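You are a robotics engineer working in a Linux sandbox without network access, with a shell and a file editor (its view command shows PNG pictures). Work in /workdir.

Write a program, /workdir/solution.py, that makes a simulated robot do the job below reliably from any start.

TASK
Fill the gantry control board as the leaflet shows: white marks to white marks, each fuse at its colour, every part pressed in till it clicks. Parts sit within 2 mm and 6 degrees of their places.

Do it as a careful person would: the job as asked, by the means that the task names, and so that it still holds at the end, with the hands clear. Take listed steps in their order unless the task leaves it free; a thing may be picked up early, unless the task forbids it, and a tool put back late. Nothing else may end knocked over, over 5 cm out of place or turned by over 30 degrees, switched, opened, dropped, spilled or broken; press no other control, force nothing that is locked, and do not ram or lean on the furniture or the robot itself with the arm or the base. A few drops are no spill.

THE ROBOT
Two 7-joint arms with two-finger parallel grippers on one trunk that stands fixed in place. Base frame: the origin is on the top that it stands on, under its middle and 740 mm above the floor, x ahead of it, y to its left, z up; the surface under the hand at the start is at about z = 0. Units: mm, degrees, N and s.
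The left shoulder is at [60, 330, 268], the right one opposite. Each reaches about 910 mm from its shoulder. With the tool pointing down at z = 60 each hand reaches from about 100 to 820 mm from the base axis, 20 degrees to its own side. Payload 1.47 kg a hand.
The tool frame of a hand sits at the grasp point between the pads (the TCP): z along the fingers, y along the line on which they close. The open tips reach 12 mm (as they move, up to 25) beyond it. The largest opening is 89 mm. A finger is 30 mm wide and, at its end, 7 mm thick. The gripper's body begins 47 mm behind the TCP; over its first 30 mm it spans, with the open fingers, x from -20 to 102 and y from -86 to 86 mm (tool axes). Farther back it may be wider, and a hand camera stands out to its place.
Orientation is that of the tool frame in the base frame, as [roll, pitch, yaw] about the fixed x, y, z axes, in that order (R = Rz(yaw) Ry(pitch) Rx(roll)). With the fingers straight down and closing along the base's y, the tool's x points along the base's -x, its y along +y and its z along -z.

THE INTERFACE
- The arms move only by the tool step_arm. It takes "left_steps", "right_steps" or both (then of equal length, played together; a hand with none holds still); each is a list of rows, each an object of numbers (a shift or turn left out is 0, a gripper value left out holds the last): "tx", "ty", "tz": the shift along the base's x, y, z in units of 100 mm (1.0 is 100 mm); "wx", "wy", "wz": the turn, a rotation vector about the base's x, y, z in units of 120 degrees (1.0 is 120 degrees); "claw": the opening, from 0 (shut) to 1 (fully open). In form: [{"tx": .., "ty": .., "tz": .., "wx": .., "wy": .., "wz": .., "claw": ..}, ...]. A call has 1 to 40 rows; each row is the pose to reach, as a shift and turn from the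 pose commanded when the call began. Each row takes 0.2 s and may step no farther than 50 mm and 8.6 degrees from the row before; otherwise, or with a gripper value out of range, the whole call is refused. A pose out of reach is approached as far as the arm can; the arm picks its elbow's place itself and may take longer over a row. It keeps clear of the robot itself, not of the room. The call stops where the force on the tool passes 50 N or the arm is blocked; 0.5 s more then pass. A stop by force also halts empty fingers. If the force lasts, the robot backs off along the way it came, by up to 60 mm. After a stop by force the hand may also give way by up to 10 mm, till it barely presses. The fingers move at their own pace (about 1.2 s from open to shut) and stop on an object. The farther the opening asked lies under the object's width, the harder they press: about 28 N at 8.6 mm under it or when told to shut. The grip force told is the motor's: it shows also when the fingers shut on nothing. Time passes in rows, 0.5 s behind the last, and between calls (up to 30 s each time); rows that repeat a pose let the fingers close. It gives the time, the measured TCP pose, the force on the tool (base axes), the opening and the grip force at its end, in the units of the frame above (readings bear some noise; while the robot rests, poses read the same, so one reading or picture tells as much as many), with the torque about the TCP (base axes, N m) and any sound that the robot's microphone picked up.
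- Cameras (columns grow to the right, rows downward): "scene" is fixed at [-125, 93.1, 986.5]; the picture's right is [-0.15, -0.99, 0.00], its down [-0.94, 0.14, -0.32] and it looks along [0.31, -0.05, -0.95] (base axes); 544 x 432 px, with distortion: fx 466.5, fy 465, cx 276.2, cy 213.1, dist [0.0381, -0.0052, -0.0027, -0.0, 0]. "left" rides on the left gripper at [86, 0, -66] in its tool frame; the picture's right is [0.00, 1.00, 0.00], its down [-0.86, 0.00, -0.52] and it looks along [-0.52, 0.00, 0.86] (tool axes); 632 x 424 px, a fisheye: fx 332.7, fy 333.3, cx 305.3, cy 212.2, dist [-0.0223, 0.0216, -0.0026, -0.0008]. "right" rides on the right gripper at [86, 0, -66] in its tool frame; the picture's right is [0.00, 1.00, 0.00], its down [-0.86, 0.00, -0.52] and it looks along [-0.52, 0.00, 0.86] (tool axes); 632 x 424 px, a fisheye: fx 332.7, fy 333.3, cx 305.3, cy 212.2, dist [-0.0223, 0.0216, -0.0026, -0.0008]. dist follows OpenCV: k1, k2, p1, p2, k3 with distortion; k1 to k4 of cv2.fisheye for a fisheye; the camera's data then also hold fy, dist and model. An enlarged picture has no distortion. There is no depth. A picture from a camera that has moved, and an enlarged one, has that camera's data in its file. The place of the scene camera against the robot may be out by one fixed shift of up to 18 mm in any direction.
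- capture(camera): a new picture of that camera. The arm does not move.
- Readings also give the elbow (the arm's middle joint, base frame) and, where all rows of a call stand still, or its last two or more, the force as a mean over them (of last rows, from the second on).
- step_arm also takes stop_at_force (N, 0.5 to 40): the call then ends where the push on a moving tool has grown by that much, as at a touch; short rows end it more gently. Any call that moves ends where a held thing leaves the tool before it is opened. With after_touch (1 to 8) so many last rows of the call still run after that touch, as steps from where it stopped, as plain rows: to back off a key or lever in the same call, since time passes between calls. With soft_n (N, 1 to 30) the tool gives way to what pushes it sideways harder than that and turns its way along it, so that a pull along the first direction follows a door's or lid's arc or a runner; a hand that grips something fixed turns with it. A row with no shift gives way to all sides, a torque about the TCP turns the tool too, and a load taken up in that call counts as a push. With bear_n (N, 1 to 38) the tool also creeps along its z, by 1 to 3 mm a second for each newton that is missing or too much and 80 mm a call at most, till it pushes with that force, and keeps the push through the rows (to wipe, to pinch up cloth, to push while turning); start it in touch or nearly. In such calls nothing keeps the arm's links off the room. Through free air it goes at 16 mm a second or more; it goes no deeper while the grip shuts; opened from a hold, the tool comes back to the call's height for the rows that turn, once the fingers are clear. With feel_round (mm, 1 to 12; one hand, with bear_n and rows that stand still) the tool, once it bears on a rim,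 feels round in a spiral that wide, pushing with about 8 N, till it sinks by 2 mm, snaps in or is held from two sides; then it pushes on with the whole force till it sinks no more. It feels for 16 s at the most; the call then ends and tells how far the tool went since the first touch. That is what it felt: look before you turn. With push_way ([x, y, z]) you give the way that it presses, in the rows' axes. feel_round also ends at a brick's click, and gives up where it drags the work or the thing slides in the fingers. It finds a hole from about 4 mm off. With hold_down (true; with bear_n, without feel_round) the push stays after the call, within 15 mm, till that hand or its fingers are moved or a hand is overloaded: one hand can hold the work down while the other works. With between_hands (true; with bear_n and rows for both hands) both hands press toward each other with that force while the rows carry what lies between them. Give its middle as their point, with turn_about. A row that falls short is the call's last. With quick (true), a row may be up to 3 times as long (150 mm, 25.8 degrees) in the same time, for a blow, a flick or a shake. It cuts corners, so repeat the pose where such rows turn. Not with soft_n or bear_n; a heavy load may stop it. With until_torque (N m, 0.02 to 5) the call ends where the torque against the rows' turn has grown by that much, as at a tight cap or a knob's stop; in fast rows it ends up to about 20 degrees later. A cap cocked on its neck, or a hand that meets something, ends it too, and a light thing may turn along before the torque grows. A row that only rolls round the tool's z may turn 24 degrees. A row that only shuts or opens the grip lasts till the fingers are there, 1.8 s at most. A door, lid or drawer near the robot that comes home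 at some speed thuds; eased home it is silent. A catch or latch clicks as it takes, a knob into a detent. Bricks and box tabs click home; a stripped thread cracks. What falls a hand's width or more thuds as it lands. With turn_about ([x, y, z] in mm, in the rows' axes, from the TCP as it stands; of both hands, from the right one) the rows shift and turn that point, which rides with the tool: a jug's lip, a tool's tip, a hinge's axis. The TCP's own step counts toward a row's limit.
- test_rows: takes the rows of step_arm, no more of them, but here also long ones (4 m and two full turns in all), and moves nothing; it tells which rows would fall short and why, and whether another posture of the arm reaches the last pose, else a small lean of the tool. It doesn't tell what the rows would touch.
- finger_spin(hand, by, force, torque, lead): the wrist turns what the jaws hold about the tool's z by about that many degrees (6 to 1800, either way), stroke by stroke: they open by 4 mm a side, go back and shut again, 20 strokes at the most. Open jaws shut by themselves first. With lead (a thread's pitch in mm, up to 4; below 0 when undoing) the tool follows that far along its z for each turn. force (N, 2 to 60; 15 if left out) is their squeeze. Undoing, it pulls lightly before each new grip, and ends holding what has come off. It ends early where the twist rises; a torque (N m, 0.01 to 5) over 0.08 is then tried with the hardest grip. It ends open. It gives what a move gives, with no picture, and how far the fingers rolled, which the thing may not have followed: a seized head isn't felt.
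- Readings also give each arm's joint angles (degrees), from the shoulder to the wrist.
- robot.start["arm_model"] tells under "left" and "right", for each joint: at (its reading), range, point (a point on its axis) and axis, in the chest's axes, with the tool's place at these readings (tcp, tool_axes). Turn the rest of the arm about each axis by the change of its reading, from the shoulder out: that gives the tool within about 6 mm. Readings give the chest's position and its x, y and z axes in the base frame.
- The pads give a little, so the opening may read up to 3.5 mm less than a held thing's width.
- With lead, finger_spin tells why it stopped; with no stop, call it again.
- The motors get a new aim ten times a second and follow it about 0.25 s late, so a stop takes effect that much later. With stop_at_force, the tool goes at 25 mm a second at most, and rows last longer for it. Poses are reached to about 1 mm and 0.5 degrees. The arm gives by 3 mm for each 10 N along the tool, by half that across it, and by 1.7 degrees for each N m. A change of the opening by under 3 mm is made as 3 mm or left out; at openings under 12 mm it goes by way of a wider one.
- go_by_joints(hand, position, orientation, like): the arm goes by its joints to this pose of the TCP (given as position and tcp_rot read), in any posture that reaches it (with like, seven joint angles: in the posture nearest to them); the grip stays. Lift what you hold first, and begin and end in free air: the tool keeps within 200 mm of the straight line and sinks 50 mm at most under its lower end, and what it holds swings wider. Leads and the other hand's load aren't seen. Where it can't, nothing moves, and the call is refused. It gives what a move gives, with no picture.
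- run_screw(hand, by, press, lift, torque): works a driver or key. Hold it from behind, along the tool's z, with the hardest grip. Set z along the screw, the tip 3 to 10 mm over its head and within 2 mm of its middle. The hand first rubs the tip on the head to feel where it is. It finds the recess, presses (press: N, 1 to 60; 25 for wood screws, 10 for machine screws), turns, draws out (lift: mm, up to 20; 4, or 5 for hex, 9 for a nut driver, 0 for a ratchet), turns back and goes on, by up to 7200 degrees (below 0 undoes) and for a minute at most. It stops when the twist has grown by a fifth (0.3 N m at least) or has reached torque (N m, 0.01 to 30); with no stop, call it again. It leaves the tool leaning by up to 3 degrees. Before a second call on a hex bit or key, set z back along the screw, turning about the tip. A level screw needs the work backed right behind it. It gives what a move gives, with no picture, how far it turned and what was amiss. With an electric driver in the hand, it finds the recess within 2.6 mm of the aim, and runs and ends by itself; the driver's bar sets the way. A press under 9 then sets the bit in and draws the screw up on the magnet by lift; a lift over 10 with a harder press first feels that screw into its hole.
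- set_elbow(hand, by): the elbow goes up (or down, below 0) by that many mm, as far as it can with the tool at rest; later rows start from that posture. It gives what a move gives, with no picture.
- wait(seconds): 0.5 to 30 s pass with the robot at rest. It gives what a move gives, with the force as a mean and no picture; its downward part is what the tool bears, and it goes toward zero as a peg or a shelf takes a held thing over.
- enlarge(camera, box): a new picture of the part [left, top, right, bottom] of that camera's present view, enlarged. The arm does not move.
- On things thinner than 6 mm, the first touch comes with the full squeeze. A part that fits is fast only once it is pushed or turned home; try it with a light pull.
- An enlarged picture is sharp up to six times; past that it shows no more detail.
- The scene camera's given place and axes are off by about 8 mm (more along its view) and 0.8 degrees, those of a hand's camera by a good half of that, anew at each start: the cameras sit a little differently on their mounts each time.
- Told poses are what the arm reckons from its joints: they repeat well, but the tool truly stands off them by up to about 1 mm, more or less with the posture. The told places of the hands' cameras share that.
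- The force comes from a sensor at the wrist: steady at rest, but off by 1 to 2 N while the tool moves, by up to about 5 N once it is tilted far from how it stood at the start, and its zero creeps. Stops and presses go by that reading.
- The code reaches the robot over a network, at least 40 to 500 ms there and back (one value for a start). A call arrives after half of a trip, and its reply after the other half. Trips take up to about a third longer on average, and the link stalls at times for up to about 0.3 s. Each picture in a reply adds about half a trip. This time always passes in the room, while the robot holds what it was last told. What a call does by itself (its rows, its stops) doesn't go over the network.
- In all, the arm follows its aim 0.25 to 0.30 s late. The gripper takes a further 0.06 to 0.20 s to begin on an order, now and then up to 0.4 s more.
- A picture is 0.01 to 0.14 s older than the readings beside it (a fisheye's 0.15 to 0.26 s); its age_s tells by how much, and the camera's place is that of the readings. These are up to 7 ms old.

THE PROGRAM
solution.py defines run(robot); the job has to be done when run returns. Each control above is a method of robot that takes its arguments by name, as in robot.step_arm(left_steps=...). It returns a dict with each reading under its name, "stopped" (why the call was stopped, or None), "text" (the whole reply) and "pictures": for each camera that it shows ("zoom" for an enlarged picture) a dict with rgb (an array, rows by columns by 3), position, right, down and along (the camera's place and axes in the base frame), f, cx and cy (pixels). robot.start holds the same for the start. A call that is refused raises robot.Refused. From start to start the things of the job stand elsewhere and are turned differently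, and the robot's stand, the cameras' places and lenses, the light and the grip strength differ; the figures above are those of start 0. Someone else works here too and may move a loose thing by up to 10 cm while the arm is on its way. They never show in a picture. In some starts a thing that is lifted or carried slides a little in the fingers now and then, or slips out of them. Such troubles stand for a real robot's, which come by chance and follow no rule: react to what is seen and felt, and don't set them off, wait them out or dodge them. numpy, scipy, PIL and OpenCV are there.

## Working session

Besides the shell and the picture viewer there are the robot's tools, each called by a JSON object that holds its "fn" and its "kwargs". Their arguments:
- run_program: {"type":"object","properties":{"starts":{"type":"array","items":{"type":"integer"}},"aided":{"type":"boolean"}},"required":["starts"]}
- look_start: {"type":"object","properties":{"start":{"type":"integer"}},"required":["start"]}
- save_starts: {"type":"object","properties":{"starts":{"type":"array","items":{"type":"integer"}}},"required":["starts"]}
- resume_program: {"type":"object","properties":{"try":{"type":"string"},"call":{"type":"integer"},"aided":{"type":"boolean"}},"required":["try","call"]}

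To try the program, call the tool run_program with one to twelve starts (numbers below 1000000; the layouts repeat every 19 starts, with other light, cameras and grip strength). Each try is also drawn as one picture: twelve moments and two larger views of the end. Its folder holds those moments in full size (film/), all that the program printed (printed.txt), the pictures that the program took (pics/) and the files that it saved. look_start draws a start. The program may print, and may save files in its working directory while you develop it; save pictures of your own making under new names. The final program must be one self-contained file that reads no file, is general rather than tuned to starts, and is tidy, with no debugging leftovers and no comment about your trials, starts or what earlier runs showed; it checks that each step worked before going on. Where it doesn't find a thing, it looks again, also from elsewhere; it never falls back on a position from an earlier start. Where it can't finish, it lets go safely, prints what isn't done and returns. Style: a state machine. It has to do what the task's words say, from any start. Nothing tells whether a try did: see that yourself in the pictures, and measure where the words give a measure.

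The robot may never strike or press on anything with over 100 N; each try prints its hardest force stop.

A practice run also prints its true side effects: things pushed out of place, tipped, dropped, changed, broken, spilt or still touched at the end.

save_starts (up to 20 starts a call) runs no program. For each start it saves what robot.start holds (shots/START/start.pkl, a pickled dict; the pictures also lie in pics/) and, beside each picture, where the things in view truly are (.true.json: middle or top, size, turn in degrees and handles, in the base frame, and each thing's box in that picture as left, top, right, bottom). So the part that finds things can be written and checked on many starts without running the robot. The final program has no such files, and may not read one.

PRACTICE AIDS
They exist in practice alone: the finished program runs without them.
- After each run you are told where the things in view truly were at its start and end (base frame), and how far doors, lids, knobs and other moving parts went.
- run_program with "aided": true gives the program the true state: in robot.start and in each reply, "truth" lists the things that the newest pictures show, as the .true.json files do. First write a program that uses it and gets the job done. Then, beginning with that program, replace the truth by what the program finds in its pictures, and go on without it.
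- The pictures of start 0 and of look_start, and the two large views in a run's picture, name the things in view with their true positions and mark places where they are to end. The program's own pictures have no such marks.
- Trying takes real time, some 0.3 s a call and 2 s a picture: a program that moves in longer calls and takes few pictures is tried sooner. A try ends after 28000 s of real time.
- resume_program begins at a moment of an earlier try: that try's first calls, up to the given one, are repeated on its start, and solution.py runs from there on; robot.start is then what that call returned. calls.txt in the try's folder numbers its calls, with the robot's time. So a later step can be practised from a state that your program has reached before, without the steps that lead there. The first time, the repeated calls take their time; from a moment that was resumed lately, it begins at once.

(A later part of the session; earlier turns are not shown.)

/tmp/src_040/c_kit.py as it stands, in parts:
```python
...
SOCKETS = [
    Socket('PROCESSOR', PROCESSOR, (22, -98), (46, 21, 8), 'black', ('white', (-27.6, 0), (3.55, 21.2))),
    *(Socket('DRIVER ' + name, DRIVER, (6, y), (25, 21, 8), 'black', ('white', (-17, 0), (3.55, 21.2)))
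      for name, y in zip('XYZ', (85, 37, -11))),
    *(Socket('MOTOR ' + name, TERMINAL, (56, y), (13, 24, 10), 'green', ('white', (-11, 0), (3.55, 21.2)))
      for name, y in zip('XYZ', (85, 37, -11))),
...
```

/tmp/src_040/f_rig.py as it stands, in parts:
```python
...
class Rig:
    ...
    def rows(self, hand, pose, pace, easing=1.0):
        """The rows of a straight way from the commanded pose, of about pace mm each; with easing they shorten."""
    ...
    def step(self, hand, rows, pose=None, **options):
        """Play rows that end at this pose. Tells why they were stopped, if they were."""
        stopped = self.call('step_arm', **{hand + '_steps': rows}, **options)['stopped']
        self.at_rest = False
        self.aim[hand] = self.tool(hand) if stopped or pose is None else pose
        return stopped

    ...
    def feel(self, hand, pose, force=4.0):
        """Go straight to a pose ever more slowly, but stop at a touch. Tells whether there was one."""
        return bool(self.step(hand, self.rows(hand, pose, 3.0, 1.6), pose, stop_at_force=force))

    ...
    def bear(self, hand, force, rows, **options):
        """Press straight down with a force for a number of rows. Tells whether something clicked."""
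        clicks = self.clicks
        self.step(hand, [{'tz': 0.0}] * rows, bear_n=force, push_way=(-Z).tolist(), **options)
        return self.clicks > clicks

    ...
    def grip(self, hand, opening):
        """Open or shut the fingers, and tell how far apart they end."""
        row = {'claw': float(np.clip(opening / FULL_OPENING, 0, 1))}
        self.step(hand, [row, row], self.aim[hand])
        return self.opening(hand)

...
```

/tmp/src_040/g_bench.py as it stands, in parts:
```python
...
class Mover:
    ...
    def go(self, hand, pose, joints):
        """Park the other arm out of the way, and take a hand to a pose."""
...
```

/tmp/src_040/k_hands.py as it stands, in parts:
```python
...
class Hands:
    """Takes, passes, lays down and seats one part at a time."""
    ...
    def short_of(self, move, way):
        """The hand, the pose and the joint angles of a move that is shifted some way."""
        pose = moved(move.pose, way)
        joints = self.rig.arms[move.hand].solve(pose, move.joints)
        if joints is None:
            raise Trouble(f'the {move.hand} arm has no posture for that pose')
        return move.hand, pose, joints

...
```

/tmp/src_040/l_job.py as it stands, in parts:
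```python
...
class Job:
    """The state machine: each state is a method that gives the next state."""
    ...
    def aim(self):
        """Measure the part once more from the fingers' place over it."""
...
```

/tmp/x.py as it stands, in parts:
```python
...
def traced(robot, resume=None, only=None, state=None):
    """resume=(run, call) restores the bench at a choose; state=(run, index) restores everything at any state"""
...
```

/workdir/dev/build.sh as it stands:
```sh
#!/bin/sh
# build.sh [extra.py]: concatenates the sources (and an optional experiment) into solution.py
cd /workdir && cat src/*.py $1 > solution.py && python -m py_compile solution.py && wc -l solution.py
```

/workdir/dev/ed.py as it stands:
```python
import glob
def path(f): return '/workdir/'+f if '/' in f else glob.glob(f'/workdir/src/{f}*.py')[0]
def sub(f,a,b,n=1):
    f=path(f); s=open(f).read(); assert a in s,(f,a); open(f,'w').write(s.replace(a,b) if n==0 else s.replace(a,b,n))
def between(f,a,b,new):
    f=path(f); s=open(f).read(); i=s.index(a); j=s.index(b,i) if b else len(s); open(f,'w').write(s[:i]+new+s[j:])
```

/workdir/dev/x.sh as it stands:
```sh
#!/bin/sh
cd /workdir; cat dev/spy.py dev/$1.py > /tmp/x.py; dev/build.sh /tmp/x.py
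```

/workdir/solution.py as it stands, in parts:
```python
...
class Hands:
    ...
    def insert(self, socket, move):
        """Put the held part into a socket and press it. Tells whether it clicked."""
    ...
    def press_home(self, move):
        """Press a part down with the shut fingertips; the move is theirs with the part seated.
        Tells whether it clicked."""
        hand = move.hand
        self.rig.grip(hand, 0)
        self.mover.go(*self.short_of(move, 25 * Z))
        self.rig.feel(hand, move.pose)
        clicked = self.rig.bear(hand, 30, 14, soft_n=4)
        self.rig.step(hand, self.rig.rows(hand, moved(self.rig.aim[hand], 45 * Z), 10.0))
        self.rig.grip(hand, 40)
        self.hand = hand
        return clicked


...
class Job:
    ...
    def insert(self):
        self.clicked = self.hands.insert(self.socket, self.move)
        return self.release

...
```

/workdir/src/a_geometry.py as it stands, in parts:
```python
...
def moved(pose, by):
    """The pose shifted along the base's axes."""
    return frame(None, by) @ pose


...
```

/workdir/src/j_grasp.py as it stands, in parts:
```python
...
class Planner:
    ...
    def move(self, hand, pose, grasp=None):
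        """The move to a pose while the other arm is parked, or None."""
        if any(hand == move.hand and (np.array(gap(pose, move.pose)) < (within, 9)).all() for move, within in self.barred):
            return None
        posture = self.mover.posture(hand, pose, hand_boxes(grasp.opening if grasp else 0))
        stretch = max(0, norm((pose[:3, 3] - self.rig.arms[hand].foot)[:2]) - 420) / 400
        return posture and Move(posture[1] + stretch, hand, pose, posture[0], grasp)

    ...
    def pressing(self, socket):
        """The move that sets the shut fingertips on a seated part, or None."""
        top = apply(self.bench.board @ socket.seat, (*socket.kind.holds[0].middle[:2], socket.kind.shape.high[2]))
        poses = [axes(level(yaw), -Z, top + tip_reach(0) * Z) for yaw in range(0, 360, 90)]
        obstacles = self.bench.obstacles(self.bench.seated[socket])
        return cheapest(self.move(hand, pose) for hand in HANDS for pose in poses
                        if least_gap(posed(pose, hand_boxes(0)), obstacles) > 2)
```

```bash
cd /workdir && cat > dev/x_press.py <<'EOF'
def press_home(self, move):
    hand = move.hand
    self.rig.grip(hand, 0)
    self.mover.go(*self.short_of(move, 25 * Z))
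    self.rig.feel(hand, move.pose)
    clicked = any(self.rig.bear(hand, force, 8, soft_n=4) for force in (12, 21, 30))
    self.rig.step(hand, self.rig.rows(hand, moved(self.rig.aim[hand], 45 * Z), 10.0))
    self.rig.grip(hand, 40)
    self.hand = hand
    return clicked
Hands.press_home = press_home
_choose = Job.choose
def again(self):
    for s in (SOCKETS[7], SOCKETS[0], SOCKETS[5]):
        print(s.name, self.hands.press_home(self.planner.pressing(s)))
    return self.finish
Job.choose = again
def run(robot):
    traced(robot, state=('043_start2007', 94))
    print(open('trace.txt').read())
EOF
dev/x.sh x_press
```

```text
2899 solution.py
```

{"fn": "resume_program", "kwargs": {"try": "043_start2007", "call": 435}}

```text
start 2007: the program ran to its end; ended at 752 s after 37 calls; force stops 0; side effects: none; picture: runs/044_start2007/film.png
truly, at the start (base frame, mm): purple stepper driver middle [361.0, 370.0, 12.0], turned 34.0 degrees; green terminal block middle [92.0, 123.0, 12.0], turned -109.0 degrees; purple stepper driver middle [234.0, 372.0, 12.0], turned -178.0 degrees; green terminal block middle [79.0, 232.0, 12.0], turned 113.0 degrees; purple stepper driver middle [322.0, 439.0, 12.0], turned 77.0 degrees; green terminal block middle [143.0, 65.0, 7.0], turned -80.0 degrees; red fuse middle [300.0, 58.0, 7.0], turned 92.0 degrees; blue fuse middle [345.0, 81.0, 3.0], turned -89.0 degrees; yellow fuse middle [235.0, -22.0, 3.0], turned 36.0 degrees; black relay middle [314.0, 379.0, 18.0], turned 16.0 degrees; black relay middle [278.0, 496.0, 18.0], turned 35.0 degrees; blue processor module middle [54.0, 448.0, 10.0], turned 133.0 degrees; brown capacitor middle [116.0, -93.0, 9.0], turned 114.0 degrees; control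 board leaflet middle [504.0, 207.0, 133.0], turned -88.0 degrees; white puzzle piece middle [330.0, -218.0, 16.0], turned 96.0 degrees
truly, at the end (base frame, mm): purple stepper driver middle [251.0, 227.0, 26.0], turned -90.0 degrees; green terminal block middle [301.0, 227.0, 26.0], turned -90.0 degrees; purple stepper driver middle [251.0, 179.0, 26.0], turned -89.0 degrees; green terminal block middle [301.0, 179.0, 27.0], turned -90.0 degrees; purple stepper driver middle [251.0, 275.0, 26.0], turned -90.0 degrees; green terminal block middle [301.0, 275.0, 26.0], turned -90.0 degrees; red fuse middle [300.0, 58.0, 7.0], turned 92.0 degrees; blue fuse middle [345.0, 81.0, 3.0], turned -89.0 degrees; yellow fuse middle [235.0, -22.0, 3.0], turned 36.0 degrees; black relay middle [314.0, 379.0, 18.0], turned 16.0 degrees; black relay middle [278.0, 496.0, 18.0], turned 35.0 degrees; blue processor module middle [267.0, 92.0, 24.0], turned -90.0 degrees; brown capacitor middle [277.0, 136.0, 34.0], turned -90.0 degrees; wooden puzzle frame middle [265.0, -490.0, 9.0], turned -90.0 degrees; pink puzzle piece middle [290.0, -325.0, 16.0], turned 176.0 degrees; control board leaflet middle [504.0, 207.0, 133.0], turned -88.0 degrees
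] F [0.1, 0.0, 3.2] w 0.0 g 22.9 | None | []
      #450 step_arm left {'bear_n': 12, 'push_way': [-0.0, -0.0, -1.0], 'soft_n': 4} pos [277.5, 135.5, 77.8] F [-1.9, 1.8, 11.0] w 0.0 g 21.6 | None | []
      #451 step_arm left {'bear_n': 21, 'push_way': [-0.0, -0.0, -1.0], 'soft_n': 4} pos [277.7, 135.3, 77.7] F [-2.9, 3.2, 22.0] w 0.0 g 22.3 | None | []
      #452 step_arm left {'bear_n': 30, 'push_way': [-0.0, -0.0, -1.0], 'soft_n': 4} pos [277.6, 135.5, 77.7] F [-2.7, 2.8, 29.1] w 0.0 g 21.6 | None | []
      #454 step_arm left {} pos [273.2, 139.8, 109.6] F [0.3, 0.1, 0.4] w 40.2 g 0.2 | None | []
      #455 step_arm left {} pos [273.2, 139.8, 109.6] F [0.3, 0.0, 0.4] w 0.0 g 22.6 | None | []
      #457 step_arm left {'stop_at_force': 4.0} pos [266.5, 92.2, 57.8] F [0.2, 0.0, 1.1] w 0.0 g 22.3 | stopped in row 9 (left hand): the force on the tool changed by as much as was asked; the commanded pose now lies on the row's line, as far along as the tool got | []
      #458 step_arm left {'bear_n': 12, 'push_way': [-0.0, -0.0, -1.0], 'soft_n': 4} pos [266.5, 92.1, 57.7] F [-1.4, 2.6, 10.6] w 0.0 g 21.7 | None | []
      #459 step_arm left {'bear_n': 21, 'push_way': [-0.0, -0.0, -1.0], 'soft_n': 4} pos [266.4, 92.3, 57.7] F [-2.5, 1.9, 20.6] w 0.0 g 22.4 | None | []
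      #460 step_arm left {'bear_n': 30, 'push_way': [-0.0, -0.0, -1.0], 'soft_n': 4} pos [266.4, 92.2, 57.6] F [-1.9, 2.6, 30.2] w 0.0 g 22.1 | None | []
      #462 step_arm left {} pos [261.7, 97.0, 88.1] F [0.2, 0.2, 0.5] w 40.2 g 0.0 | None | []
      #463 step_arm left {} pos [261.7, 97.0, 88.1] F [0.2, 0.1, 0.4] w 0.0 g 22.9 | None | []
      #466 step_arm left {'stop_at_force': 4.0} pos [301.2, 227.6, 62.8] F [0.2, 0.3, 1.0] w 0.0 g 22.4 | stopped in row 9 (left hand): the force on the tool changed by as much as was asked; the commanded pose now lies on the row's line, as far along as the tool got | []
      #467 step_arm left {'bear_n': 12, 'push_way': [-0.0, -0.0, -1.0], 'soft_n': 4} pos [301.3, 227.5, 62.7] F [-1.3, 3.4, 11.1] w 0.0 g 21.9 | None | []
      #468 step_arm left {'bear_n': 21, 'push_way': [-0.0, -0.0, -1.0], 'soft_n': 4} pos [301.4, 227.6, 62.6] F [-3.3, 1.8, 20.1] w 0.0 g 22.0 | None | []
      #469 step_arm left {'bear_n': 30, 'push_way': [-0.0, -0.0, -1.0], 'soft_n': 4} pos [301.1, 227.7, 62.5] F [-3.6, 1.0, 30.3] w 0.0 g 22.2 | None | []
      #471 step_arm left {} pos [295.2, 230.3, 94.1] F [0.1, 0.0, 0.0] w 40.2 g 0.0 | None | []
[S3 c471 t=750 real=58] finish 2200 uF
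```

```bash
cd /workdir && head -16 runs/044_start2007/trace.txt | cut -c1-330
```

```text
[S0 c435 t=681 real=0] press 2200 uF
      #436 step_arm left {} pos [366.5, 441.6, 318.1] F [0.3, 0.1, 0.5] w 0.0 g 20.2 | None | []
      #440 step_arm left {'stop_at_force': 4.0} pos [277.1, 136.0, 81.4] F [-0.1, 0.1, 1.6] w 0.0 g 19.8 | stopped in row 8 (left hand): the force on the tool changed by as much as was asked; the commanded pose now lies on the row's line, as far along as the tool got | []
      #441 step_arm left {'bear_n': 12, 'push_way': [-0.0, -0.0, -1.0], 'soft_n': 4} pos [278.3, 135.0, 81.3] F [-1.7, 0.8, 12.1] w 0.0 g 20.1 | None | []
      #442 step_arm left {'bear_n': 21, 'push_way': [-0.0, -0.0, -1.0], 'soft_n': 4} pos [277.9, 135.2, 78.0] F [-3.2, 3.5, 21.6] w 0.0 g 21.9 | None | snap
      #444 step_arm left {} pos [275.0, 137.7, 113.9] F [0.2, -0.1, 0.6] w 40.2 g 0.1 | None | []
[S1 c444 t=700 real=16] verify 2200 uF
    height#0 0.6965340476136888
[S2 c446 t=701 real=17] choose 2200 uF
      #447 step_arm left {} pos [275.0, 137.7, 113.8] F [0.2, 0.0, 0.3] w 0.0 g 22.6 | None | []
      #449 step_arm left {'stop_at_force': 4.0} pos [277.4, 135.7, 77.8] F [0.1, 0.0, 3.2] w 0.0 g 22.9 | None | []
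      #450 step_arm left {'bear_n': 12, 'push_way': [-0.0, -0.0, -1.0], 'soft_n': 4} pos [277.5, 135.5, 77.8] F [-1.9, 1.8, 11.0] w 0.0 g 21.6 | None | []
      #451 step_arm left {'bear_n': 21, 'push_way': [-0.0, -0.0, -1.0], 'soft_n': 4} pos [277.7, 135.3, 77.7] F [-2.9, 3.2, 22.0] w 0.0 g 22.3 | None | []
      #452 step_arm left {'bear_n': 30, 'push_way': [-0.0, -0.0, -1.0], 'soft_n': 4} pos [277.6, 135.5, 77.7] F [-2.7, 2.8, 29.1] w 0.0 g 21.6 | None | []
      #454 step_arm left {} pos [273.2, 139.8, 109.6] F [0.3, 0.1, 0.4] w 40.2 g 0.2 | None | []
      #455 step_arm left {} pos [273.2, 139.8, 109.6] F [0.3, 0.0, 0.4] w 0.0 g 22.6 | None | []
```

```bash
cd /workdir && python3 - <<'EOF'
import sys; sys.path.insert(0,'dev')
from ed import *
sub('k', """        \"\"\"Press a part down with the shut fingertips; the move is theirs with the part seated.
        Tells whether it clicked.\"\"\"""", """        \"\"\"Press a part down with the shut fingertips, harder by steps; the move is theirs
        with the part seated. Tells whether it clicked.\"\"\"""")
sub('k', "clicked = self.rig.bear(hand, 30, 14, soft_n=4)", "clicked = any(self.rig.bear(hand, force, 8, soft_n=4) for force in (12, 21, 30))")
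EOF
dev/build.sh && diff solution.py /tmp/solution_040.py; python3 -c "import ast;ast.parse(open('solution.py').read())"; rm -rf /tmp/src_045; cp -r src /tmp/src_045; cp solution.py /tmp/solution_045.py; grep -n "open(\|pickle\|truth\|import " solution.py
```

```text
2743 solution.py
2472,2473c2472,2473
<         """Press a part down with the shut fingertips, harder by steps; the move is theirs
<         with the part seated. Tells whether it clicked."""
---
>         """Press a part down with the shut fingertips; the move is theirs with the part seated.
>         Tells whether it clicked."""
2478c2478
<         clicked = any(self.rig.bear(hand, force, 8, soft_n=4) for force in (12, 21, 30))
---
>         clicked = self.rig.bear(hand, 30, 14, soft_n=4)
8:import itertools
9:import warnings
10:from dataclasses import dataclass, field, replace
11:from functools import cached_property, lru_cache, partial
13:import cv2
14:import numpy as np
15:from scipy.optimize import least_squares
16:from scipy.sparse.csgraph import dijkstra
17:from scipy.spatial.transform import Rotation
```

{"fn": "run_program", "kwargs": {"starts": [81,85,86,88,89,93,94,80,82,83,98,103]}}

```text
start 81: the program ran to its end; ended at 916 s after 657 calls; force stops 0; side effects: none; picture: runs/045_start81/film.png
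truly, at the start (base frame, mm): purple stepper driver middle [355.0, 313.0, 12.0], turned -16.0 degrees; green terminal block middle [442.0, -41.0, 12.0], turned -24.0 degrees; purple stepper driver middle [193.0, 296.0, 12.0], turned 165.0 degrees; green terminal block middle [201.0, -116.0, 12.0], turned -103.0 degrees; purple stepper driver middle [399.0, -84.0, 12.0], turned 90.0 degrees; green terminal block middle [122.0, 57.0, 12.0], turned -170.0 degrees; red fuse middle [327.0, -95.0, 5.0], turned 90.0 degrees; blue fuse middle [191.0, -156.0, 3.0], turned 145.0 degrees; yellow fuse middle [435.0, -153.0, 3.0], turned -3.0 degrees; black relay middle [418.0, 97.0, 18.0], turned -18.0 degrees; black relay middle [233.0, 235.0, 18.0], turned 97.0 degrees; blue processor module middle [113.0, -19.0, 10.0], turned 125.0 degrees; brown capacitor middle [423.0, 35.0, 9.0], turned -162.0 degrees; pink parts holder middle [388.0, -232.0, 8.0], turned -84.0 degrees; control board leaflet middle [573.0, 78.0, 133.0], turned -92.0 degrees; white puzzle piece middle [380.0, -368.0, 16.0], turned 96.0 degrees
truly, at the end (base frame, mm): purple stepper driver middle [301.0, 77.0, 26.0], turned -90.0 degrees; green terminal block middle [351.0, 77.0, 27.0], turned -90.0 degrees; purple stepper driver middle [301.0, 125.0, 26.0], turned -90.0 degrees; green terminal block middle [351.0, 29.0, 26.0], turned -90.0 degrees; purple stepper driver middle [301.0, 29.0, 26.0], turned -90.0 degrees; green terminal block middle [351.0, 125.0, 26.0], turned -90.0 degrees; red fuse middle [245.0, 26.0, 24.0], turned -90.0 degrees; blue fuse middle [245.0, -4.0, 24.0], turned -90.0 degrees; yellow fuse middle [245.0, -34.0, 24.0], turned -90.0 degrees; black relay middle [247.0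, 76.0, 32.0], turned -90.0 degrees; black relay middle [247.0, 128.0, 32.0], turned -90.0 degrees; blue processor module middle [317.0, -58.0, 25.0], turned -90.0 degrees; brown capacitor middle [327.0, -14.0, 34.0], turned -90.0 degrees; pink puzzle piece middle [340.0, -475.0, 16.0], turned 176.0 degrees; dark output flange middle [302.0, 550.0, 26.0], turned -80.0 degrees; white puzzle piece middle [380.0, -368.0, 16.0], turned 96.0 degrees
2200 uF: the capacitor has shifted in the right hand.
All parts are seated.

start 85: the program ran to its end; ended at 1067 s after 686 calls; force stops 0; side effects: none; picture: runs/045_start85/film.png
truly, at the start (base frame, mm): purple stepper driver middle [327.0, 309.0, 12.0], turned 8.0 degrees; green terminal block middle [84.0, -26.0, 12.0], turned -132.0 degrees; purple stepper driver middle [393.0, 114.0, 12.0], turned 21.0 degrees; green terminal block middle [413.0, -264.0, 12.0], turned -66.0 degrees; purple stepper driver middle [403.0, -93.0, 12.0], turned 169.0 degrees; green terminal block middle [265.0, -179.0, 7.0], turned -77.0 degrees; red fuse middle [243.0, -75.0, 15.0], turned 65.0 degrees; blue fuse middle [155.0, -174.0, 3.0], turned -57.0 degrees; yellow fuse middle [227.0, -146.0, 3.0], turned -110.0 degrees; black relay middle [417.0, 238.0, 18.0], turned -179.0 degrees; black relay middle [172.0, 221.0, 18.0], turned -2.0 degrees; blue processor module middle [282.0, 271.0, 10.0], turned -168.0 degrees; brown capacitor middle [202.0, -239.0, 9.0], turned -26.0 degrees; pink parts holder middle [335.0, -195.0, 8.0], turned -90.0 degrees; control board leaflet middle [564.0, 40.0, 133.0], turned -90.0 degrees; white puzzle piece middle [380.0, -368.0, 16.0], turned 96.0 degrees
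truly, at the end (base frame, mm): purple stepper driver middle [301.0, 77.0, 26.0], turned -90.0 degrees; green terminal block middle [351.0, 77.0, 26.0], turned -90.0 degrees; purple stepper driver middle [301.0, 125.0, 26.0], turned -90.0 degrees; green terminal block middle [351.0, 125.0, 27.0], turned -90.0 degrees; purple stepper driver middle [301.0, 29.0, 26.0], turned -90.0 degrees; green terminal block middle [351.0, 29.0, 27.0], turned -90.0 degrees; red fuse middle [245.0, 26.0, 24.0], turned -90.0 degrees; blue fuse middle [245.0, -4.0, 24.0], turned -90.0 degrees; yellow fuse middle [245.0, -34.0, 24.0], turned -90.0 degrees; black relay middle [247.0, 76.0, 32.0], turned -90.0 degrees; black relay middle [247.0, 128.0, 33.0], turned -90.0 degrees; blue processor module middle [317.0, -58.0, 25.0], turned -90.0 degrees; brown capacitor middle [327.0, -14.0, 34.0], turned -90.0 degrees; pink puzzle piece middle [340.0, -475.0, 16.0], turned 176.0 degrees; dark output flange middle [302.0, 550.0, 26.0], turned -80.0 degrees; white puzzle piece middle [380.0, -368.0, 16.0], turned 96.0 degrees
All parts are seated.

start 86: the program ran to its end; ended at 1586 s after 857 calls; force stops 0; side effects: none; picture: runs/045_start86/film.png
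truly, at the start (base frame, mm): purple stepper driver middle [368.0, 296.0, 12.0], turned 140.0 degrees; green terminal block middle [404.0, 232.0, 12.0], turned -155.0 degrees; purple stepper driver middle [505.0, 360.0, 12.0], turned 71.0 degrees; green terminal block middle [233.0, -256.0, 12.0], turned -86.0 degrees; purple stepper driver middle [219.0, 368.0, 12.0], turned 177.0 degrees; green terminal block middle [403.0, -8.0, 7.0], turned 101.0 degrees; red fuse middle [350.0, -24.0, 15.0], turned 87.0 degrees; blue fuse middle [171.0, -1.0, 3.0], turned 95.0 degrees; yellow fuse middle [190.0, -140.0, 3.0], turned 123.0 degrees; black relay middle [122.0, 221.0, 18.0], turned 117.0 degrees; black relay middle [325.0, 370.0, 18.0], turned 136.0 degrees; blue processor module middle [144.0, 126.0, 10.0], turned 23.0 degrees; brown capacitor middle [141.0, -6.0, 9.0], turned -86.0 degrees; control board leaflet middle [534.0, 75.0, 133.0], turned -90.0 degrees; pink parts holder middle [335.0, -145.0, 8.0], turned -90.0 degrees; white puzzle piece middle [380.0, -318.0, 16.0], turned 96.0 degrees
truly, at the end (base frame, mm): purple stepper driver middle [301.0, 127.0, 26.0], turned -90.0 degrees; green terminal block middle [351.0, 127.0, 27.0], turned -90.0 degrees; purple stepper driver middle [301.0, 175.0, 26.0], turned -90.0 degrees; green terminal block middle [351.0, 79.0, 26.0], turned -90.0 degrees; purple stepper driver middle [301.0, 79.0, 26.0], turned -91.0 degrees; green terminal block middle [351.0, 175.0, 27.0], turned -90.0 degrees; red fuse middle [245.0, 76.0, 24.0], turned -90.0 degrees; blue fuse middle [245.0, 46.0, 24.0], turned -90.0 degrees; yellow fuse middle [245.0, 16.0, 24.0], turned -90.0 degrees; black relay middle [247.0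, 126.0, 32.0], turned -90.0 degrees; black relay middle [247.0, 178.0, 32.0], turned -90.0 degrees; blue processor module middle [317.0, -8.0, 24.0], turned -90.0 degrees; brown capacitor middle [327.0, 35.0, 34.0], turned -90.0 degrees; pink puzzle piece middle [340.0, -425.0, 16.0], turned 176.0 degrees; white puzzle piece middle [380.0, -318.0, 16.0], turned 96.0 degrees; dark output flange middle [302.0, 600.0, 26.0], turned -80.0 degrees
10 A: the right fingers shut to 13 mm and not on the red fuse.
10 A: the right fingers shut to 14 mm and not on the red fuse.
10 A: the right hand was stopped in row 7 (right hand): the held thing left the tool; the commanded pose is now the measured one.
10 A: the right fingers met something 3 mm early.
RELAY B: the right hand was stopped (right hand): the held thing left the tool; the commanded pose is now the measured one.
All parts are seated.

start 88: the program crashed; ended at 2122 s after 4248 calls; force stops 0; side effects: cb terminal1 is still touched; picture: runs/045_start88/film.png
truly, at the start (base frame, mm): purple stepper driver middle [361.0, 370.0, 12.0], turned 34.0 degrees; green terminal block middle [91.0, 123.0, 12.0], turned -109.0 degrees; purple stepper driver middle [234.0, 372.0, 12.0], turned -178.0 degrees; green terminal block middle [79.0, 232.0, 12.0], turned 113.0 degrees; purple stepper driver middle [321.0, 439.0, 12.0], turned 77.0 degrees; green terminal block middle [143.0, 65.0, 7.0], turned -80.0 degrees; red fuse middle [300.0, 58.0, 7.0], turned 92.0 degrees; blue fuse middle [345.0, 81.0, 3.0], turned -89.0 degrees; yellow fuse middle [235.0, -22.0, 3.0], turned 36.0 degrees; black relay middle [314.0, 379.0, 18.0], turned 16.0 degrees; black relay middle [278.0, 496.0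, 18.0], turned 35.0 degrees; blue processor module middle [54.0, 448.0, 10.0], turned 134.0 degrees; brown capacitor middle [116.0, -93.0, 9.0], turned 114.0 degrees; control board leaflet middle [504.0, 207.0, 133.0], turned -88.0 degrees; dark output flange middle [252.0, 700.0, 26.0], turned -80.0 degrees; pink parts holder middle [175.0, -41.0, 8.0], turned -65.0 degrees
truly, at the end (base frame, mm): purple stepper driver middle [251.0, 227.0, 26.0], turned -90.0 degrees; green terminal block middle [301.0, 227.0, 27.0], turned -89.0 degrees; purple stepper driver middle [251.0, 179.0, 26.0], turned -90.0 degrees; green terminal block middle [79.0, 232.0, 77.0], turned 112.0 degrees; purple stepper driver middle [251.0, 275.0, 26.0], turned -90.0 degrees; green terminal block middle [301.0, 275.0, 26.0], turned -90.0 degrees; red fuse middle [300.0, 58.0, 7.0], turned 92.0 degrees; blue fuse middle [345.0, 81.0, 3.0], turned -89.0 degrees; yellow fuse middle [235.0, -22.0, 3.0], turned 36.0 degrees; black relay middle [314.0, 379.0, 18.0], turned 16.0 degrees; black relay middle [278.0, 496.0, 18.0], turned 35.0 degrees; blue processor module middle [267.0, 92.0, 24.0], turned -90.0 degrees; brown capacitor middle [116.0, -93.0, 9.0], turned 114.0 degrees; pink parts holder middle [175.0, -41.0, 8.0], turned -65.0 degrees; control board leaflet middle [504.0, 207.0, 133.0], turned -88.0 degrees; bronze bush middle [69.0, 602.0, 5.0], turned -90.0 degrees
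y", line 1187, in travel
    self.swing(hand, *stop)
    ~~~~~~~~~~^^^^^^^^^^^^^
  File "solution.py", line 1182, in swing
    return self.swing(hand, pose, joints)
           ~~~~~~~~~~^^^^^^^^^^^^^^^^^^^^
  File "solution.py", line 1182, in swing
    return self.swing(hand, pose, joints)
           ~~~~~~~~~~^^^^^^^^^^^^^^^^^^^^
  File "solution.py", line 1182, in swing
    return self.swing(hand, pose, joints)
           ~~~~~~~~~~^^^^^^^^^^^^^^^^^^^^
  [Previous line repeated 974 more times]
  File "solution.py", line 1181, in swing
    self.swing(hand, arm.pose((now + joints) / 2), (now + joints) / 2)
    ~~~~~~~~~~^^^^^^^^^^^^^^^^^^^^^^^^^^^^^^^^^^^^^^^^^^^^^^^^^^^^^^^^
  File "solution.py", line 1180, in swing
    return self.rig.glide(hand, pose)
           ~~~~~~~~~~~~~~^^^^^^^^^^^^
  File "solution.py", line 872, in glide
    stopped = self.step(hand, self.rows(hand, pose, pace), pose)
  File "solution.py", line 865, in step
    stopped = self.call('step_arm', **{hand + '_steps': rows}, **options)['stopped']
              ~~~~~~~~~^^^^^^^^^^^^^^^^^^^^^^^^^^^^^^^^^^^^^^^^^^^^^^^^^^
  File "solution.py", line 839, in call
    reply = getattr(self.robot, control)(**arguments)
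    ~~~~~~~~~^^^^^^^^^^^^^^^^^^^^^^^^^^^^^^^^^^^^^^^^^^^^^^^^^^^^^^^^^^^^^^^^^^^^^^^^^^^^^^^^^^^^
    for chunk in iterable:
                 ^^^^^^^^
    yield from _iterencode_dict(o, _current_indent_level)
    yield from chunks
    yield from chunks
    yield from chunks
    yield _floatstr(value)
          ~~~~~~~~~^^^^^^^
RecursionError: maximum recursion depth exceeded

start 89: the program ran to its end; ended at 1059 s after 656 calls; force stops 0; side effects: none; picture: runs/045_start89/film.png
truly, at the start (base frame, mm): purple stepper driver middle [351.0, 304.0, 12.0], turned 60.0 degrees; purple stepper driver middle [153.0, 86.0, 12.0], turned 9.0 degrees; green terminal block middle [203.0, -163.0, 12.0], turned -155.0 degrees; purple stepper driver middle [186.0, 209.0, 12.0], turned 81.0 degrees; green terminal block middle [432.0, -121.0, 12.0], turned -145.0 degrees; red fuse middle [212.0, -224.0, 3.0], turned -110.0 degrees; blue fuse middle [138.0, -130.0, 3.0], turned -20.0 degrees; yellow fuse middle [257.0, -310.0, 3.0], turned -146.0 degrees; black relay middle [426.0, 201.0, 18.0], turned 31.0 degrees; black relay middle [272.0, 268.0, 18.0], turned -168.0 degrees; blue processor module middle [90.0, 59.0, 10.0], turned -105.0 degrees; brown capacitor middle [414.0, -191.0, 9.0], turned 23.0 degrees; control board leaflet middle [562.0, 52.0, 133.0], turned -90.0 degrees; pink parts holder middle [335.0, -195.0, 8.0], turned -90.0 degrees; white puzzle piece middle [380.0, -368.0, 16.0], turned 96.0 degrees; green puzzle piece middle [245.0, -368.0, 16.0], turned -8.0 degrees
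truly, at the end (base frame, mm): purple stepper driver middle [301.0, 125.0, 26.0], turned -90.0 degrees; green terminal block middle [351.0, 29.0, 27.0], turned -90.0 degrees; purple stepper driver middle [301.0, 77.0, 26.0], turned -90.0 degrees; green terminal block middle [351.0, 77.0, 26.0], turned -90.0 degrees; purple stepper driver middle [301.0, 29.0, 26.0], turned -90.0 degrees; green terminal block middle [351.0, 125.0, 26.0], turned -90.0 degrees; red fuse middle [245.0, 26.0, 24.0], turned -90.0 degrees; blue fuse middle [245.0, -4.0, 24.0], turned -90.0 degrees; yellow fuse middle [245.0, -34.0, 24.0], turned -90.0 degrees; black relay middle [247.0, 76.0, 32.0], turned -90.0 degrees; black relay middle [247.0, 128.0, 32.0], turned -90.0 degrees; blue processor module middle [317.0, -58.0, 24.0], turned -90.0 degrees; brown capacitor middle [327.0, -14.0, 34.0], turned -90.0 degrees; pink puzzle piece middle [340.0, -475.0, 16.0], turned 176.0 degrees; dark output flange middle [302.0, 550.0, 26.0], turned -80.0 degrees; white puzzle piece middle [380.0, -368.0, 16.0], turned 96.0 degrees
PROCESSOR: the left hand was stopped (left hand): the held thing left the tool; the commanded pose is now the measured one.
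PROCESSOR: the left hand ends 8 mm from its aim.
All parts are seated.

start 93: the program ran to its end; ended at 1037 s after 573 calls; force stops 0; side effects: none; picture: runs/045_start93/film.png
truly, at the start (base frame, mm): purple stepper driver middle [363.0, 260.0, 12.0], turned -98.0 degrees; green terminal block middle [252.0, -242.0, 12.0], turned -77.0 degrees; purple stepper driver middle [413.0, 341.0, 12.0], turned -53.0 degrees; green terminal block middle [229.0, 73.0, 12.0], turned -170.0 degrees; purple stepper driver middle [187.0, 178.0, 12.0], turned 133.0 degrees; green terminal block middle [547.0, -221.0, 12.0], turned -64.0 degrees; red fuse middle [300.0, -95.0, 3.0], turned 21.0 degrees; blue fuse middle [464.0, -88.0, 3.0], turned -155.0 degrees; yellow fuse middle [361.0, -153.0, 19.0], turned -90.0 degrees; black relay middle [488.0, 128.0, 18.0], turned 33.0 degrees; black relay middle [285.0, 344.0, 18.0], turned 1.0 degrees; blue processor module middle [216.0, 372.0, 10.0], turned -161.0 degrees; brown capacitor middle [204.0, -135.0, 9.0], turned 157.0 degrees; pink parts holder middle [385.0, -145.0, 8.0], turned -90.0 degrees; control board leaflet middle [628.0, 126.0, 133.0], turned -92.0 degrees; teal lobed disc middle [246.0, 546.0, 5.0], turned -58.0 degrees
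truly, at the end (base frame, mm): purple stepper driver middle [351.0, 127.0, 26.0], turned -90.0 degrees; green terminal block middle [401.0, 127.0, 26.0], turned -90.0 degrees; purple stepper driver middle [351.0, 175.0, 26.0], turned -90.0 degrees; green terminal block middle [401.0, 175.0, 26.0], turned -90.0 degrees; purple stepper driver middle [351.0, 79.0, 26.0], turned -90.0 degrees; green terminal block middle [401.0, 79.0, 27.0], turned -90.0 degrees; red fuse middle [295.0, 76.0, 24.0], turned -90.0 degrees; blue fuse middle [295.0, 46.0, 24.0], turned -90.0 degrees; yellow fuse middle [295.0, 16.0, 24.0], turned 90.0 degrees; black relay middle [297.0, 126.0, 32.0], turned -90.0 degrees; black relay middle [297.0, 178.0, 32.0], turned -90.0 degrees; blue processor module middle [367.0, -8.0, 25.0], turned -90.0 degrees; brown capacitor middle [377.0, 36.0, 34.0], turned -90.0 degrees; pink puzzle piece middle [390.0, -425.0, 16.0], turned 176.0 degrees; red puzzle piece middle [280.0, -430.0, 16.0], turned 10.0 degrees; dark output flange middle [352.0, 600.0, 26.0], turned -80.0 degrees
All parts are seated.

start 94: the program ran to its end; ended at 953 s after 675 calls; force stops 0; side effects: none; picture: runs/045_start94/film.png
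truly, at the start (base frame, mm): purple stepper driver middle [177.0, 349.0, 12.0], turned -52.0 degrees; green terminal block middle [187.0, -49.0, 12.0], turned -104.0 degrees; purple stepper driver middle [408.0, 443.0, 12.0], turned 10.0 degrees; green terminal block middle [172.0, 81.0, 12.0], turned 130.0 degrees; purple stepper driver middle [204.0, 167.0, 12.0], turned 4.0 degrees; green terminal block middle [464.0, -120.0, 12.0], turned -53.0 degrees; red fuse middle [216.0, 9.0, 3.0], turned 142.0 degrees; blue fuse middle [330.0, -31.0, 9.0], turned -31.0 degrees; yellow fuse middle [314.0, -110.0, 3.0], turned 143.0 degrees; black relay middle [229.0, 318.0, 18.0], turned -4.0 degrees; black relay middle [340.0, 401.0, 18.0], turned -38.0 degrees; blue processor module middle [153.0, 426.0, 10.0], turned -107.0 degrees; brown capacitor middle [491.0, 78.0, 9.0], turned 56.0 degrees; control board leaflet middle [604.0, 89.0, 133.0], turned -90.0 degrees; pink parts holder middle [385.0, -95.0, 8.0], turned -90.0 degrees; teal lobed disc middle [246.0, 596.0, 5.0], turned -58.0 degrees
truly, at the end (base frame, mm): purple stepper driver middle [351.0, 177.0, 26.0], turned -89.0 degrees; green terminal block middle [401.0, 177.0, 26.0], turned -90.0 degrees; purple stepper driver middle [351.0, 225.0, 26.0], turned -90.0 degrees; green terminal block middle [401.0, 225.0, 26.0], turned -90.0 degrees; purple stepper driver middle [351.0, 129.0, 26.0], turned -90.0 degrees; green terminal block middle [401.0, 129.0, 26.0], turned -90.0 degrees; red fuse middle [295.0, 126.0, 24.0], turned -90.0 degrees; blue fuse middle [295.0, 96.0, 24.0], turned -90.0 degrees; yellow fuse middle [295.0, 66.0, 24.0], turned -90.0 degrees; black relay middle [297.0, 228.0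, 33.0], turned -90.0 degrees; black relay middle [297.0, 176.0, 32.0], turned -90.0 degrees; blue processor module middle [367.0, 42.0, 24.0], turned -90.0 degrees; brown capacitor middle [377.0, 86.0, 34.0], turned -90.0 degrees; pink puzzle piece middle [390.0, -375.0, 16.0], turned 176.0 degrees; wooden puzzle frame middle [365.0, -540.0, 9.0], turned -90.0 degrees; red puzzle piece middle [280.0, -380.0, 16.0], turned 10.0 degrees
All parts are seated.

start 80: the program ran to its end; ended at 990 s after 616 calls; force stops 0; side effects: none; picture: runs/045_start80/film.png
truly, at the start (base frame, mm): purple stepper driver middle [368.0, 275.0, 12.0], turned -123.0 degrees; green terminal block middle [449.0, -266.0, 12.0], turned 97.0 degrees; purple stepper driver middle [424.0, 258.0, 12.0], turned 77.0 degrees; green terminal block middle [403.0, -23.0, 7.0], turned 89.0 degrees; purple stepper driver middle [167.0, 234.0, 12.0], turned 119.0 degrees; green terminal block middle [426.0, -159.0, 12.0], turned -113.0 degrees; red fuse middle [132.0, 13.0, 3.0], turned 177.0 degrees; blue fuse middle [246.0, -140.0, 3.0], turned 121.0 degrees; yellow fuse middle [153.0, -71.0, 3.0], turned -120.0 degrees; black relay middle [301.0, 215.0, 18.0], turned 177.0 degrees; black relay middle [239.0, 209.0, 18.0], turned -5.0 degrees; blue processor module middle [483.0, 329.0, 10.0], turned 140.0 degrees; brown capacitor middle [438.0, -80.0, 9.0], turned 39.0 degrees; pink parts holder middle [335.0, -195.0, 8.0], turned -90.0 degrees; control board leaflet middle [577.0, 33.0, 133.0], turned -90.0 degrees; white puzzle piece middle [380.0, -368.0, 16.0], turned 96.0 degrees
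truly, at the end (base frame, mm): purple stepper driver middle [301.0, 77.0, 26.0], turned -90.0 degrees; green terminal block middle [351.0, 77.0, 26.0], turned -90.0 degrees; purple stepper driver middle [301.0, 29.0, 26.0], turned -90.0 degrees; green terminal block middle [351.0, 125.0, 26.0], turned -90.0 degrees; purple stepper driver middle [301.0, 125.0, 26.0], turned -90.0 degrees; green terminal block middle [351.0, 29.0, 26.0], turned -90.0 degrees; red fuse middle [245.0, 26.0, 24.0], turned -90.0 degrees; blue fuse middle [245.0, -4.0, 24.0], turned -90.0 degrees; yellow fuse middle [245.0, -34.0, 24.0], turned -90.0 degrees; black relay middle [247.0, 76.0, 33.0], turned -90.0 degrees; black relay middle [247.0, 128.0, 32.0], turned -90.0 degrees; blue processor module middle [317.0, -58.0, 25.0], turned -90.0 degrees; brown capacitor middle [327.0, -14.0, 34.0], turned -90.0 degrees; pink puzzle piece middle [340.0, -475.0, 16.0], turned 176.0 degrees; dark output flange middle [302.0, 550.0, 26.0], turned -80.0 degrees; white puzzle piece middle [380.0, -368.0, 16.0], turned 96.0 degrees
All parts are seated.

start 82: the program ran to its end; ended at 1133 s after 707 calls; force stops 0; side effects: none; picture: runs/045_start82/film.png
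truly, at the start (base frame, mm): purple stepper driver middle [275.0, 260.0, 12.0], turned 58.0 degrees; green terminal block middle [176.0, -150.0, 12.0], turned 30.0 degrees; purple stepper driver middle [377.0, 206.0, 12.0], turned -88.0 degrees; green terminal block middle [132.0, -108.0, 12.0], turned 116.0 degrees; purple stepper driver middle [302.0, 203.0, 12.0], turned 92.0 degrees; green terminal block middle [324.0, -305.0, 12.0], turned 42.0 degrees; red fuse middle [387.0, -124.0, 12.0], turned -158.0 degrees; blue fuse middle [413.0, -202.0, 3.0], turned 91.0 degrees; yellow fuse middle [412.0, -168.0, 3.0], turned -62.0 degrees; black relay middle [154.0, 27.0, 18.0], turned -21.0 degrees; black relay middle [198.0, -81.0, 18.0], turned 177.0 degrees; blue processor module middle [541.0, 209.0, 10.0], turned 106.0 degrees; brown capacitor middle [419.0, -38.0, 9.0], turned -120.0 degrees; control board leaflet middle [550.0, -50.0, 133.0], turned -93.0 degrees; pink parts holder middle [333.0, -192.0, 8.0], turned -91.0 degrees; white puzzle piece middle [380.0, -368.0, 16.0], turned 96.0 degrees
truly, at the end (base frame, mm): purple stepper driver middle [301.0, 125.0, 26.0], turned -90.0 degrees; green terminal block middle [351.0, 29.0, 26.0], turned -90.0 degrees; purple stepper driver middle [301.0, 77.0, 26.0], turned -90.0 degrees; green terminal block middle [351.0, 125.0, 26.0], turned -90.0 degrees; purple stepper driver middle [301.0, 29.0, 26.0], turned -90.0 degrees; green terminal block middle [351.0, 77.0, 26.0], turned -90.0 degrees; red fuse middle [245.0, 26.0, 24.0], turned -90.0 degrees; blue fuse middle [245.0, -4.0, 24.0], turned -90.0 degrees; yellow fuse middle [245.0, -34.0, 24.0], turned -90.0 degrees; black relay middle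 [247.0, 128.0, 32.0], turned -90.0 degrees; black relay middle [247.0, 76.0, 32.0], turned -90.0 degrees; blue processor module middle [317.0, -58.0, 24.0], turned -90.0 degrees; brown capacitor middle [327.0, -14.0, 34.0], turned -90.0 degrees; pink puzzle piece middle [340.0, -475.0, 16.0], turned 176.0 degrees; dark output flange middle [302.0, 550.0, 26.0], turned -80.0 degrees; white puzzle piece middle [380.0, -368.0, 16.0], turned 96.0 degrees
2200 uF: the left arm has no posture for that pose.
All parts are seated.

start 83: the program ran to its end; ended at 1204 s after 643 calls; force stops 0; side effects: none; picture: runs/045_start83/film.png
truly, at the start (base frame, mm): purple stepper driver middle [276.0, 221.0, 12.0], turned -140.0 degrees; green terminal block middle [291.0, -161.0, 12.0], turned 135.0 degrees; purple stepper driver middle [470.0, 6.0, 12.0], turned -80.0 degrees; green terminal block middle [236.0, -298.0, 12.0], turned -48.0 degrees; purple stepper driver middle [206.0, 307.0, 12.0], turned -68.0 degrees; green terminal block middle [475.0, -43.0, 12.0], turned 38.0 degrees; red fuse middle [511.0, -202.0, 3.0], turned -121.0 degrees; blue fuse middle [449.0, -230.0, 3.0], turned 100.0 degrees; yellow fuse middle [307.0, -258.0, 3.0], turned 178.0 degrees; black relay middle [360.0, 256.0, 18.0], turned 98.0 degrees; black relay middle [221.0, 237.0, 18.0], turned -107.0 degrees; blue processor module middle [337.0, 363.0, 10.0], turned -145.0 degrees; brown capacitor middle [218.0, -111.0, 9.0], turned 179.0 degrees; pink parts holder middle [385.0, -195.0, 8.0], turned -90.0 degrees; white puzzle piece middle [430.0, -368.0, 16.0], turned 96.0 degrees; green puzzle piece middle [295.0, -368.0, 16.0], turned -8.0 degrees
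truly, at the end (base frame, mm): purple stepper driver middle [351.0, 29.0, 26.0], turned -90.0 degrees; green terminal block middle [401.0, 125.0, 26.0], turned -90.0 degrees; purple stepper driver middle [351.0, 77.0, 26.0], turned -90.0 degrees; green terminal block middle [401.0, 29.0, 26.0], turned -90.0 degrees; purple stepper driver middle [351.0, 125.0, 26.0], turned -89.0 degrees; green terminal block middle [401.0, 77.0, 26.0], turned -89.0 degrees; red fuse middle [295.0, 26.0, 24.0], turned -90.0 degrees; blue fuse middle [295.0, -4.0, 24.0], turned -90.0 degrees; yellow fuse middle [295.0, -34.0, 24.0], turned -90.0 degrees; black relay middle [297.0, 128.0, 32.0], turned -90.0 degrees; black relay middle [297.0, 76.0, 32.0], turned -90.0 degrees; blue processor module middle [367.0, -58.0, 24.0], turned -90.0 degrees; brown capacitor middle [377.0, -14.0, 34.0], turned -90.0 degrees; dark output flange middle [352.0, 550.0, 26.0], turned -80.0 degrees; pink puzzle piece middle [390.0, -475.0, 16.0], turned 176.0 degrees; red puzzle piece middle [280.0, -480.0, 16.0], turned 10.0 degrees
All parts are seated.

start 98: the program ran to its end; ended at 1268 s after 661 calls; force stops 0; side effects: none; picture: runs/045_start98/film.png
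truly, at the start (base frame, mm): purple stepper driver middle [441.0, 289.0, 12.0], turned -100.0 degrees; green terminal block middle [391.0, 22.0, 12.0], turned -139.0 degrees; purple stepper driver middle [124.0, 221.0, 12.0], turned 46.0 degrees; green terminal block middle [372.0, -113.0, 7.0], turned -177.0 degrees; purple stepper driver middle [183.0, 56.0, 12.0], turned -152.0 degrees; green terminal block middle [382.0, -160.0, 12.0], turned 168.0 degrees; red fuse middle [244.0, 48.0, 15.0], turned 84.0 degrees; blue fuse middle [434.0, -15.0, 3.0], turned -148.0 degrees; yellow fuse middle [237.0, -132.0, 10.0], turned 159.0 degrees; black relay middle [370.0, 276.0, 18.0], turned -155.0 degrees; black relay middle [184.0, 131.0, 18.0], turned 30.0 degrees; blue processor module middle [28.0, 139.0, 10.0], turned 153.0 degrees; brown capacitor middle [406.0, -267.0, 9.0], turned -91.0 degrees; control board leaflet middle [579.0, 36.0, 133.0], turned -90.0 degrees; white puzzle piece middle [380.0, -368.0, 16.0], turned 96.0 degrees; pink parts holder middle [216.0, -232.0, 8.0], turned -64.0 degrees
truly, at the end (base frame, mm): purple stepper driver middle [301.0, 29.0, 26.0], turned -90.0 degrees; green terminal block middle [351.0, 77.0, 26.0], turned -90.0 degrees; purple stepper driver middle [301.0, 125.0, 26.0], turned -91.0 degrees; green terminal block middle [351.0, 29.0, 26.0], turned -90.0 degrees; purple stepper driver middle [301.0, 77.0, 26.0], turned -90.0 degrees; green terminal block middle [351.0, 125.0, 26.0], turned -90.0 degrees; red fuse middle [245.0, 26.0, 24.0], turned -90.0 degrees; blue fuse middle [245.0, -4.0, 24.0], turned -90.0 degrees; yellow fuse middle [245.0, -34.0, 24.0], turned 90.0 degrees; black relay middle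 [247.0, 76.0, 32.0], turned -90.0 degrees; black relay middle [247.0, 128.0, 33.0], turned -90.0 degrees; blue processor module middle [317.0, -58.0, 24.0], turned -90.0 degrees; brown capacitor middle [327.0, -14.0, 34.0], turned -90.0 degrees; pink puzzle piece middle [340.0, -475.0, 16.0], turned 176.0 degrees; dark output flange middle [302.0, 550.0, 26.0], turned -80.0 degrees; white puzzle piece middle [380.0, -368.0, 16.0], turned 96.0 degrees
MOTOR Z: the terminal block has slid in the right hand.
All parts are seated.

start 103: the program ran to its end; ended at 1277 s after 873 calls; force stops 0; side effects: none; picture: runs/045_start103/film.png
truly, at the start (base frame, mm): purple stepper driver middle [334.0, 371.0, 12.0], turned 17.0 degrees; green terminal block middle [560.0, -120.0, 12.0], turned -26.0 degrees; purple stepper driver middle [183.0, 269.0, 12.0], turned -90.0 degrees; green terminal block middle [240.0, 47.0, 12.0], turned -63.0 degrees; purple stepper driver middle [245.0, 354.0, 12.0], turned 112.0 degrees; green terminal block middle [466.0, 145.0, 12.0], turned 179.0 degrees; red fuse middle [401.0, 76.0, 15.0], turned 108.0 degrees; blue fuse middle [338.0, 61.0, 8.0], turned 90.0 degrees; yellow fuse middle [461.0, 87.0, 3.0], turned 17.0 degrees; black relay middle [319.0, 431.0, 18.0], turned 30.0 degrees; black relay middle [150.0, 402.0, 18.0], turned -94.0 degrees; blue processor module middle [434.0, 384.0, 10.0], turned -53.0 degrees; brown capacitor middle [202.0, -56.0, 9.0], turned 170.0 degrees; control board leaflet middle [607.0, 128.0, 133.0], turned -89.0 degrees; pink parts holder middle [385.0, -45.0, 8.0], turned -90.0 degrees; dark output flange middle [352.0, 700.0, 26.0], turned -80.0 degrees
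truly, at the end (base frame, mm): purple stepper driver middle [351.0, 227.0, 26.0], turned -90.0 degrees; green terminal block middle [401.0, 179.0, 26.0], turned -90.0 degrees; purple stepper driver middle [351.0, 179.0, 26.0], turned -90.0 degrees; green terminal block middle [401.0, 275.0, 26.0], turned -90.0 degrees; purple stepper driver middle [351.0, 275.0, 26.0], turned -90.0 degrees; green terminal block middle [401.0, 227.0, 26.0], turned -90.0 degrees; red fuse middle [295.0, 176.0, 24.0], turned 90.0 degrees; blue fuse middle [295.0, 146.0, 24.0], turned 90.0 degrees; yellow fuse middle [295.0, 116.0, 24.0], turned -90.0 degrees; black relay middle [297.0, 226.0, 32.0], turned -90.0 degrees; black relay middle [297.0, 278.0, 32.0], turned -90.0 degrees; blue processor module middle [367.0, 92.0, 24.0], turned -90.0 degrees; brown capacitor middle [377.0, 136.0, 34.0], turned -90.0 degrees; wooden puzzle frame middle [365.0, -490.0, 9.0], turned -90.0 degrees; pink puzzle piece middle [390.0, -325.0, 16.0], turned 176.0 degrees; red puzzle piece middle [280.0, -330.0, 16.0], turned 10.0 degrees
20 A: the left hand was stopped (left hand): the held thing left the tool; the commanded pose is now the measured one.
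20 A: the left hand was stopped (left hand): the held thing left the tool; the commanded pose is now the measured one.
20 A: the right fingers met something 3 mm early.
20 A: the right fingers met something 3 mm early.
20 A: the left fingers met something 3 mm early.
20 A: the left fingers met something 3 mm early.
All parts are seated.
```

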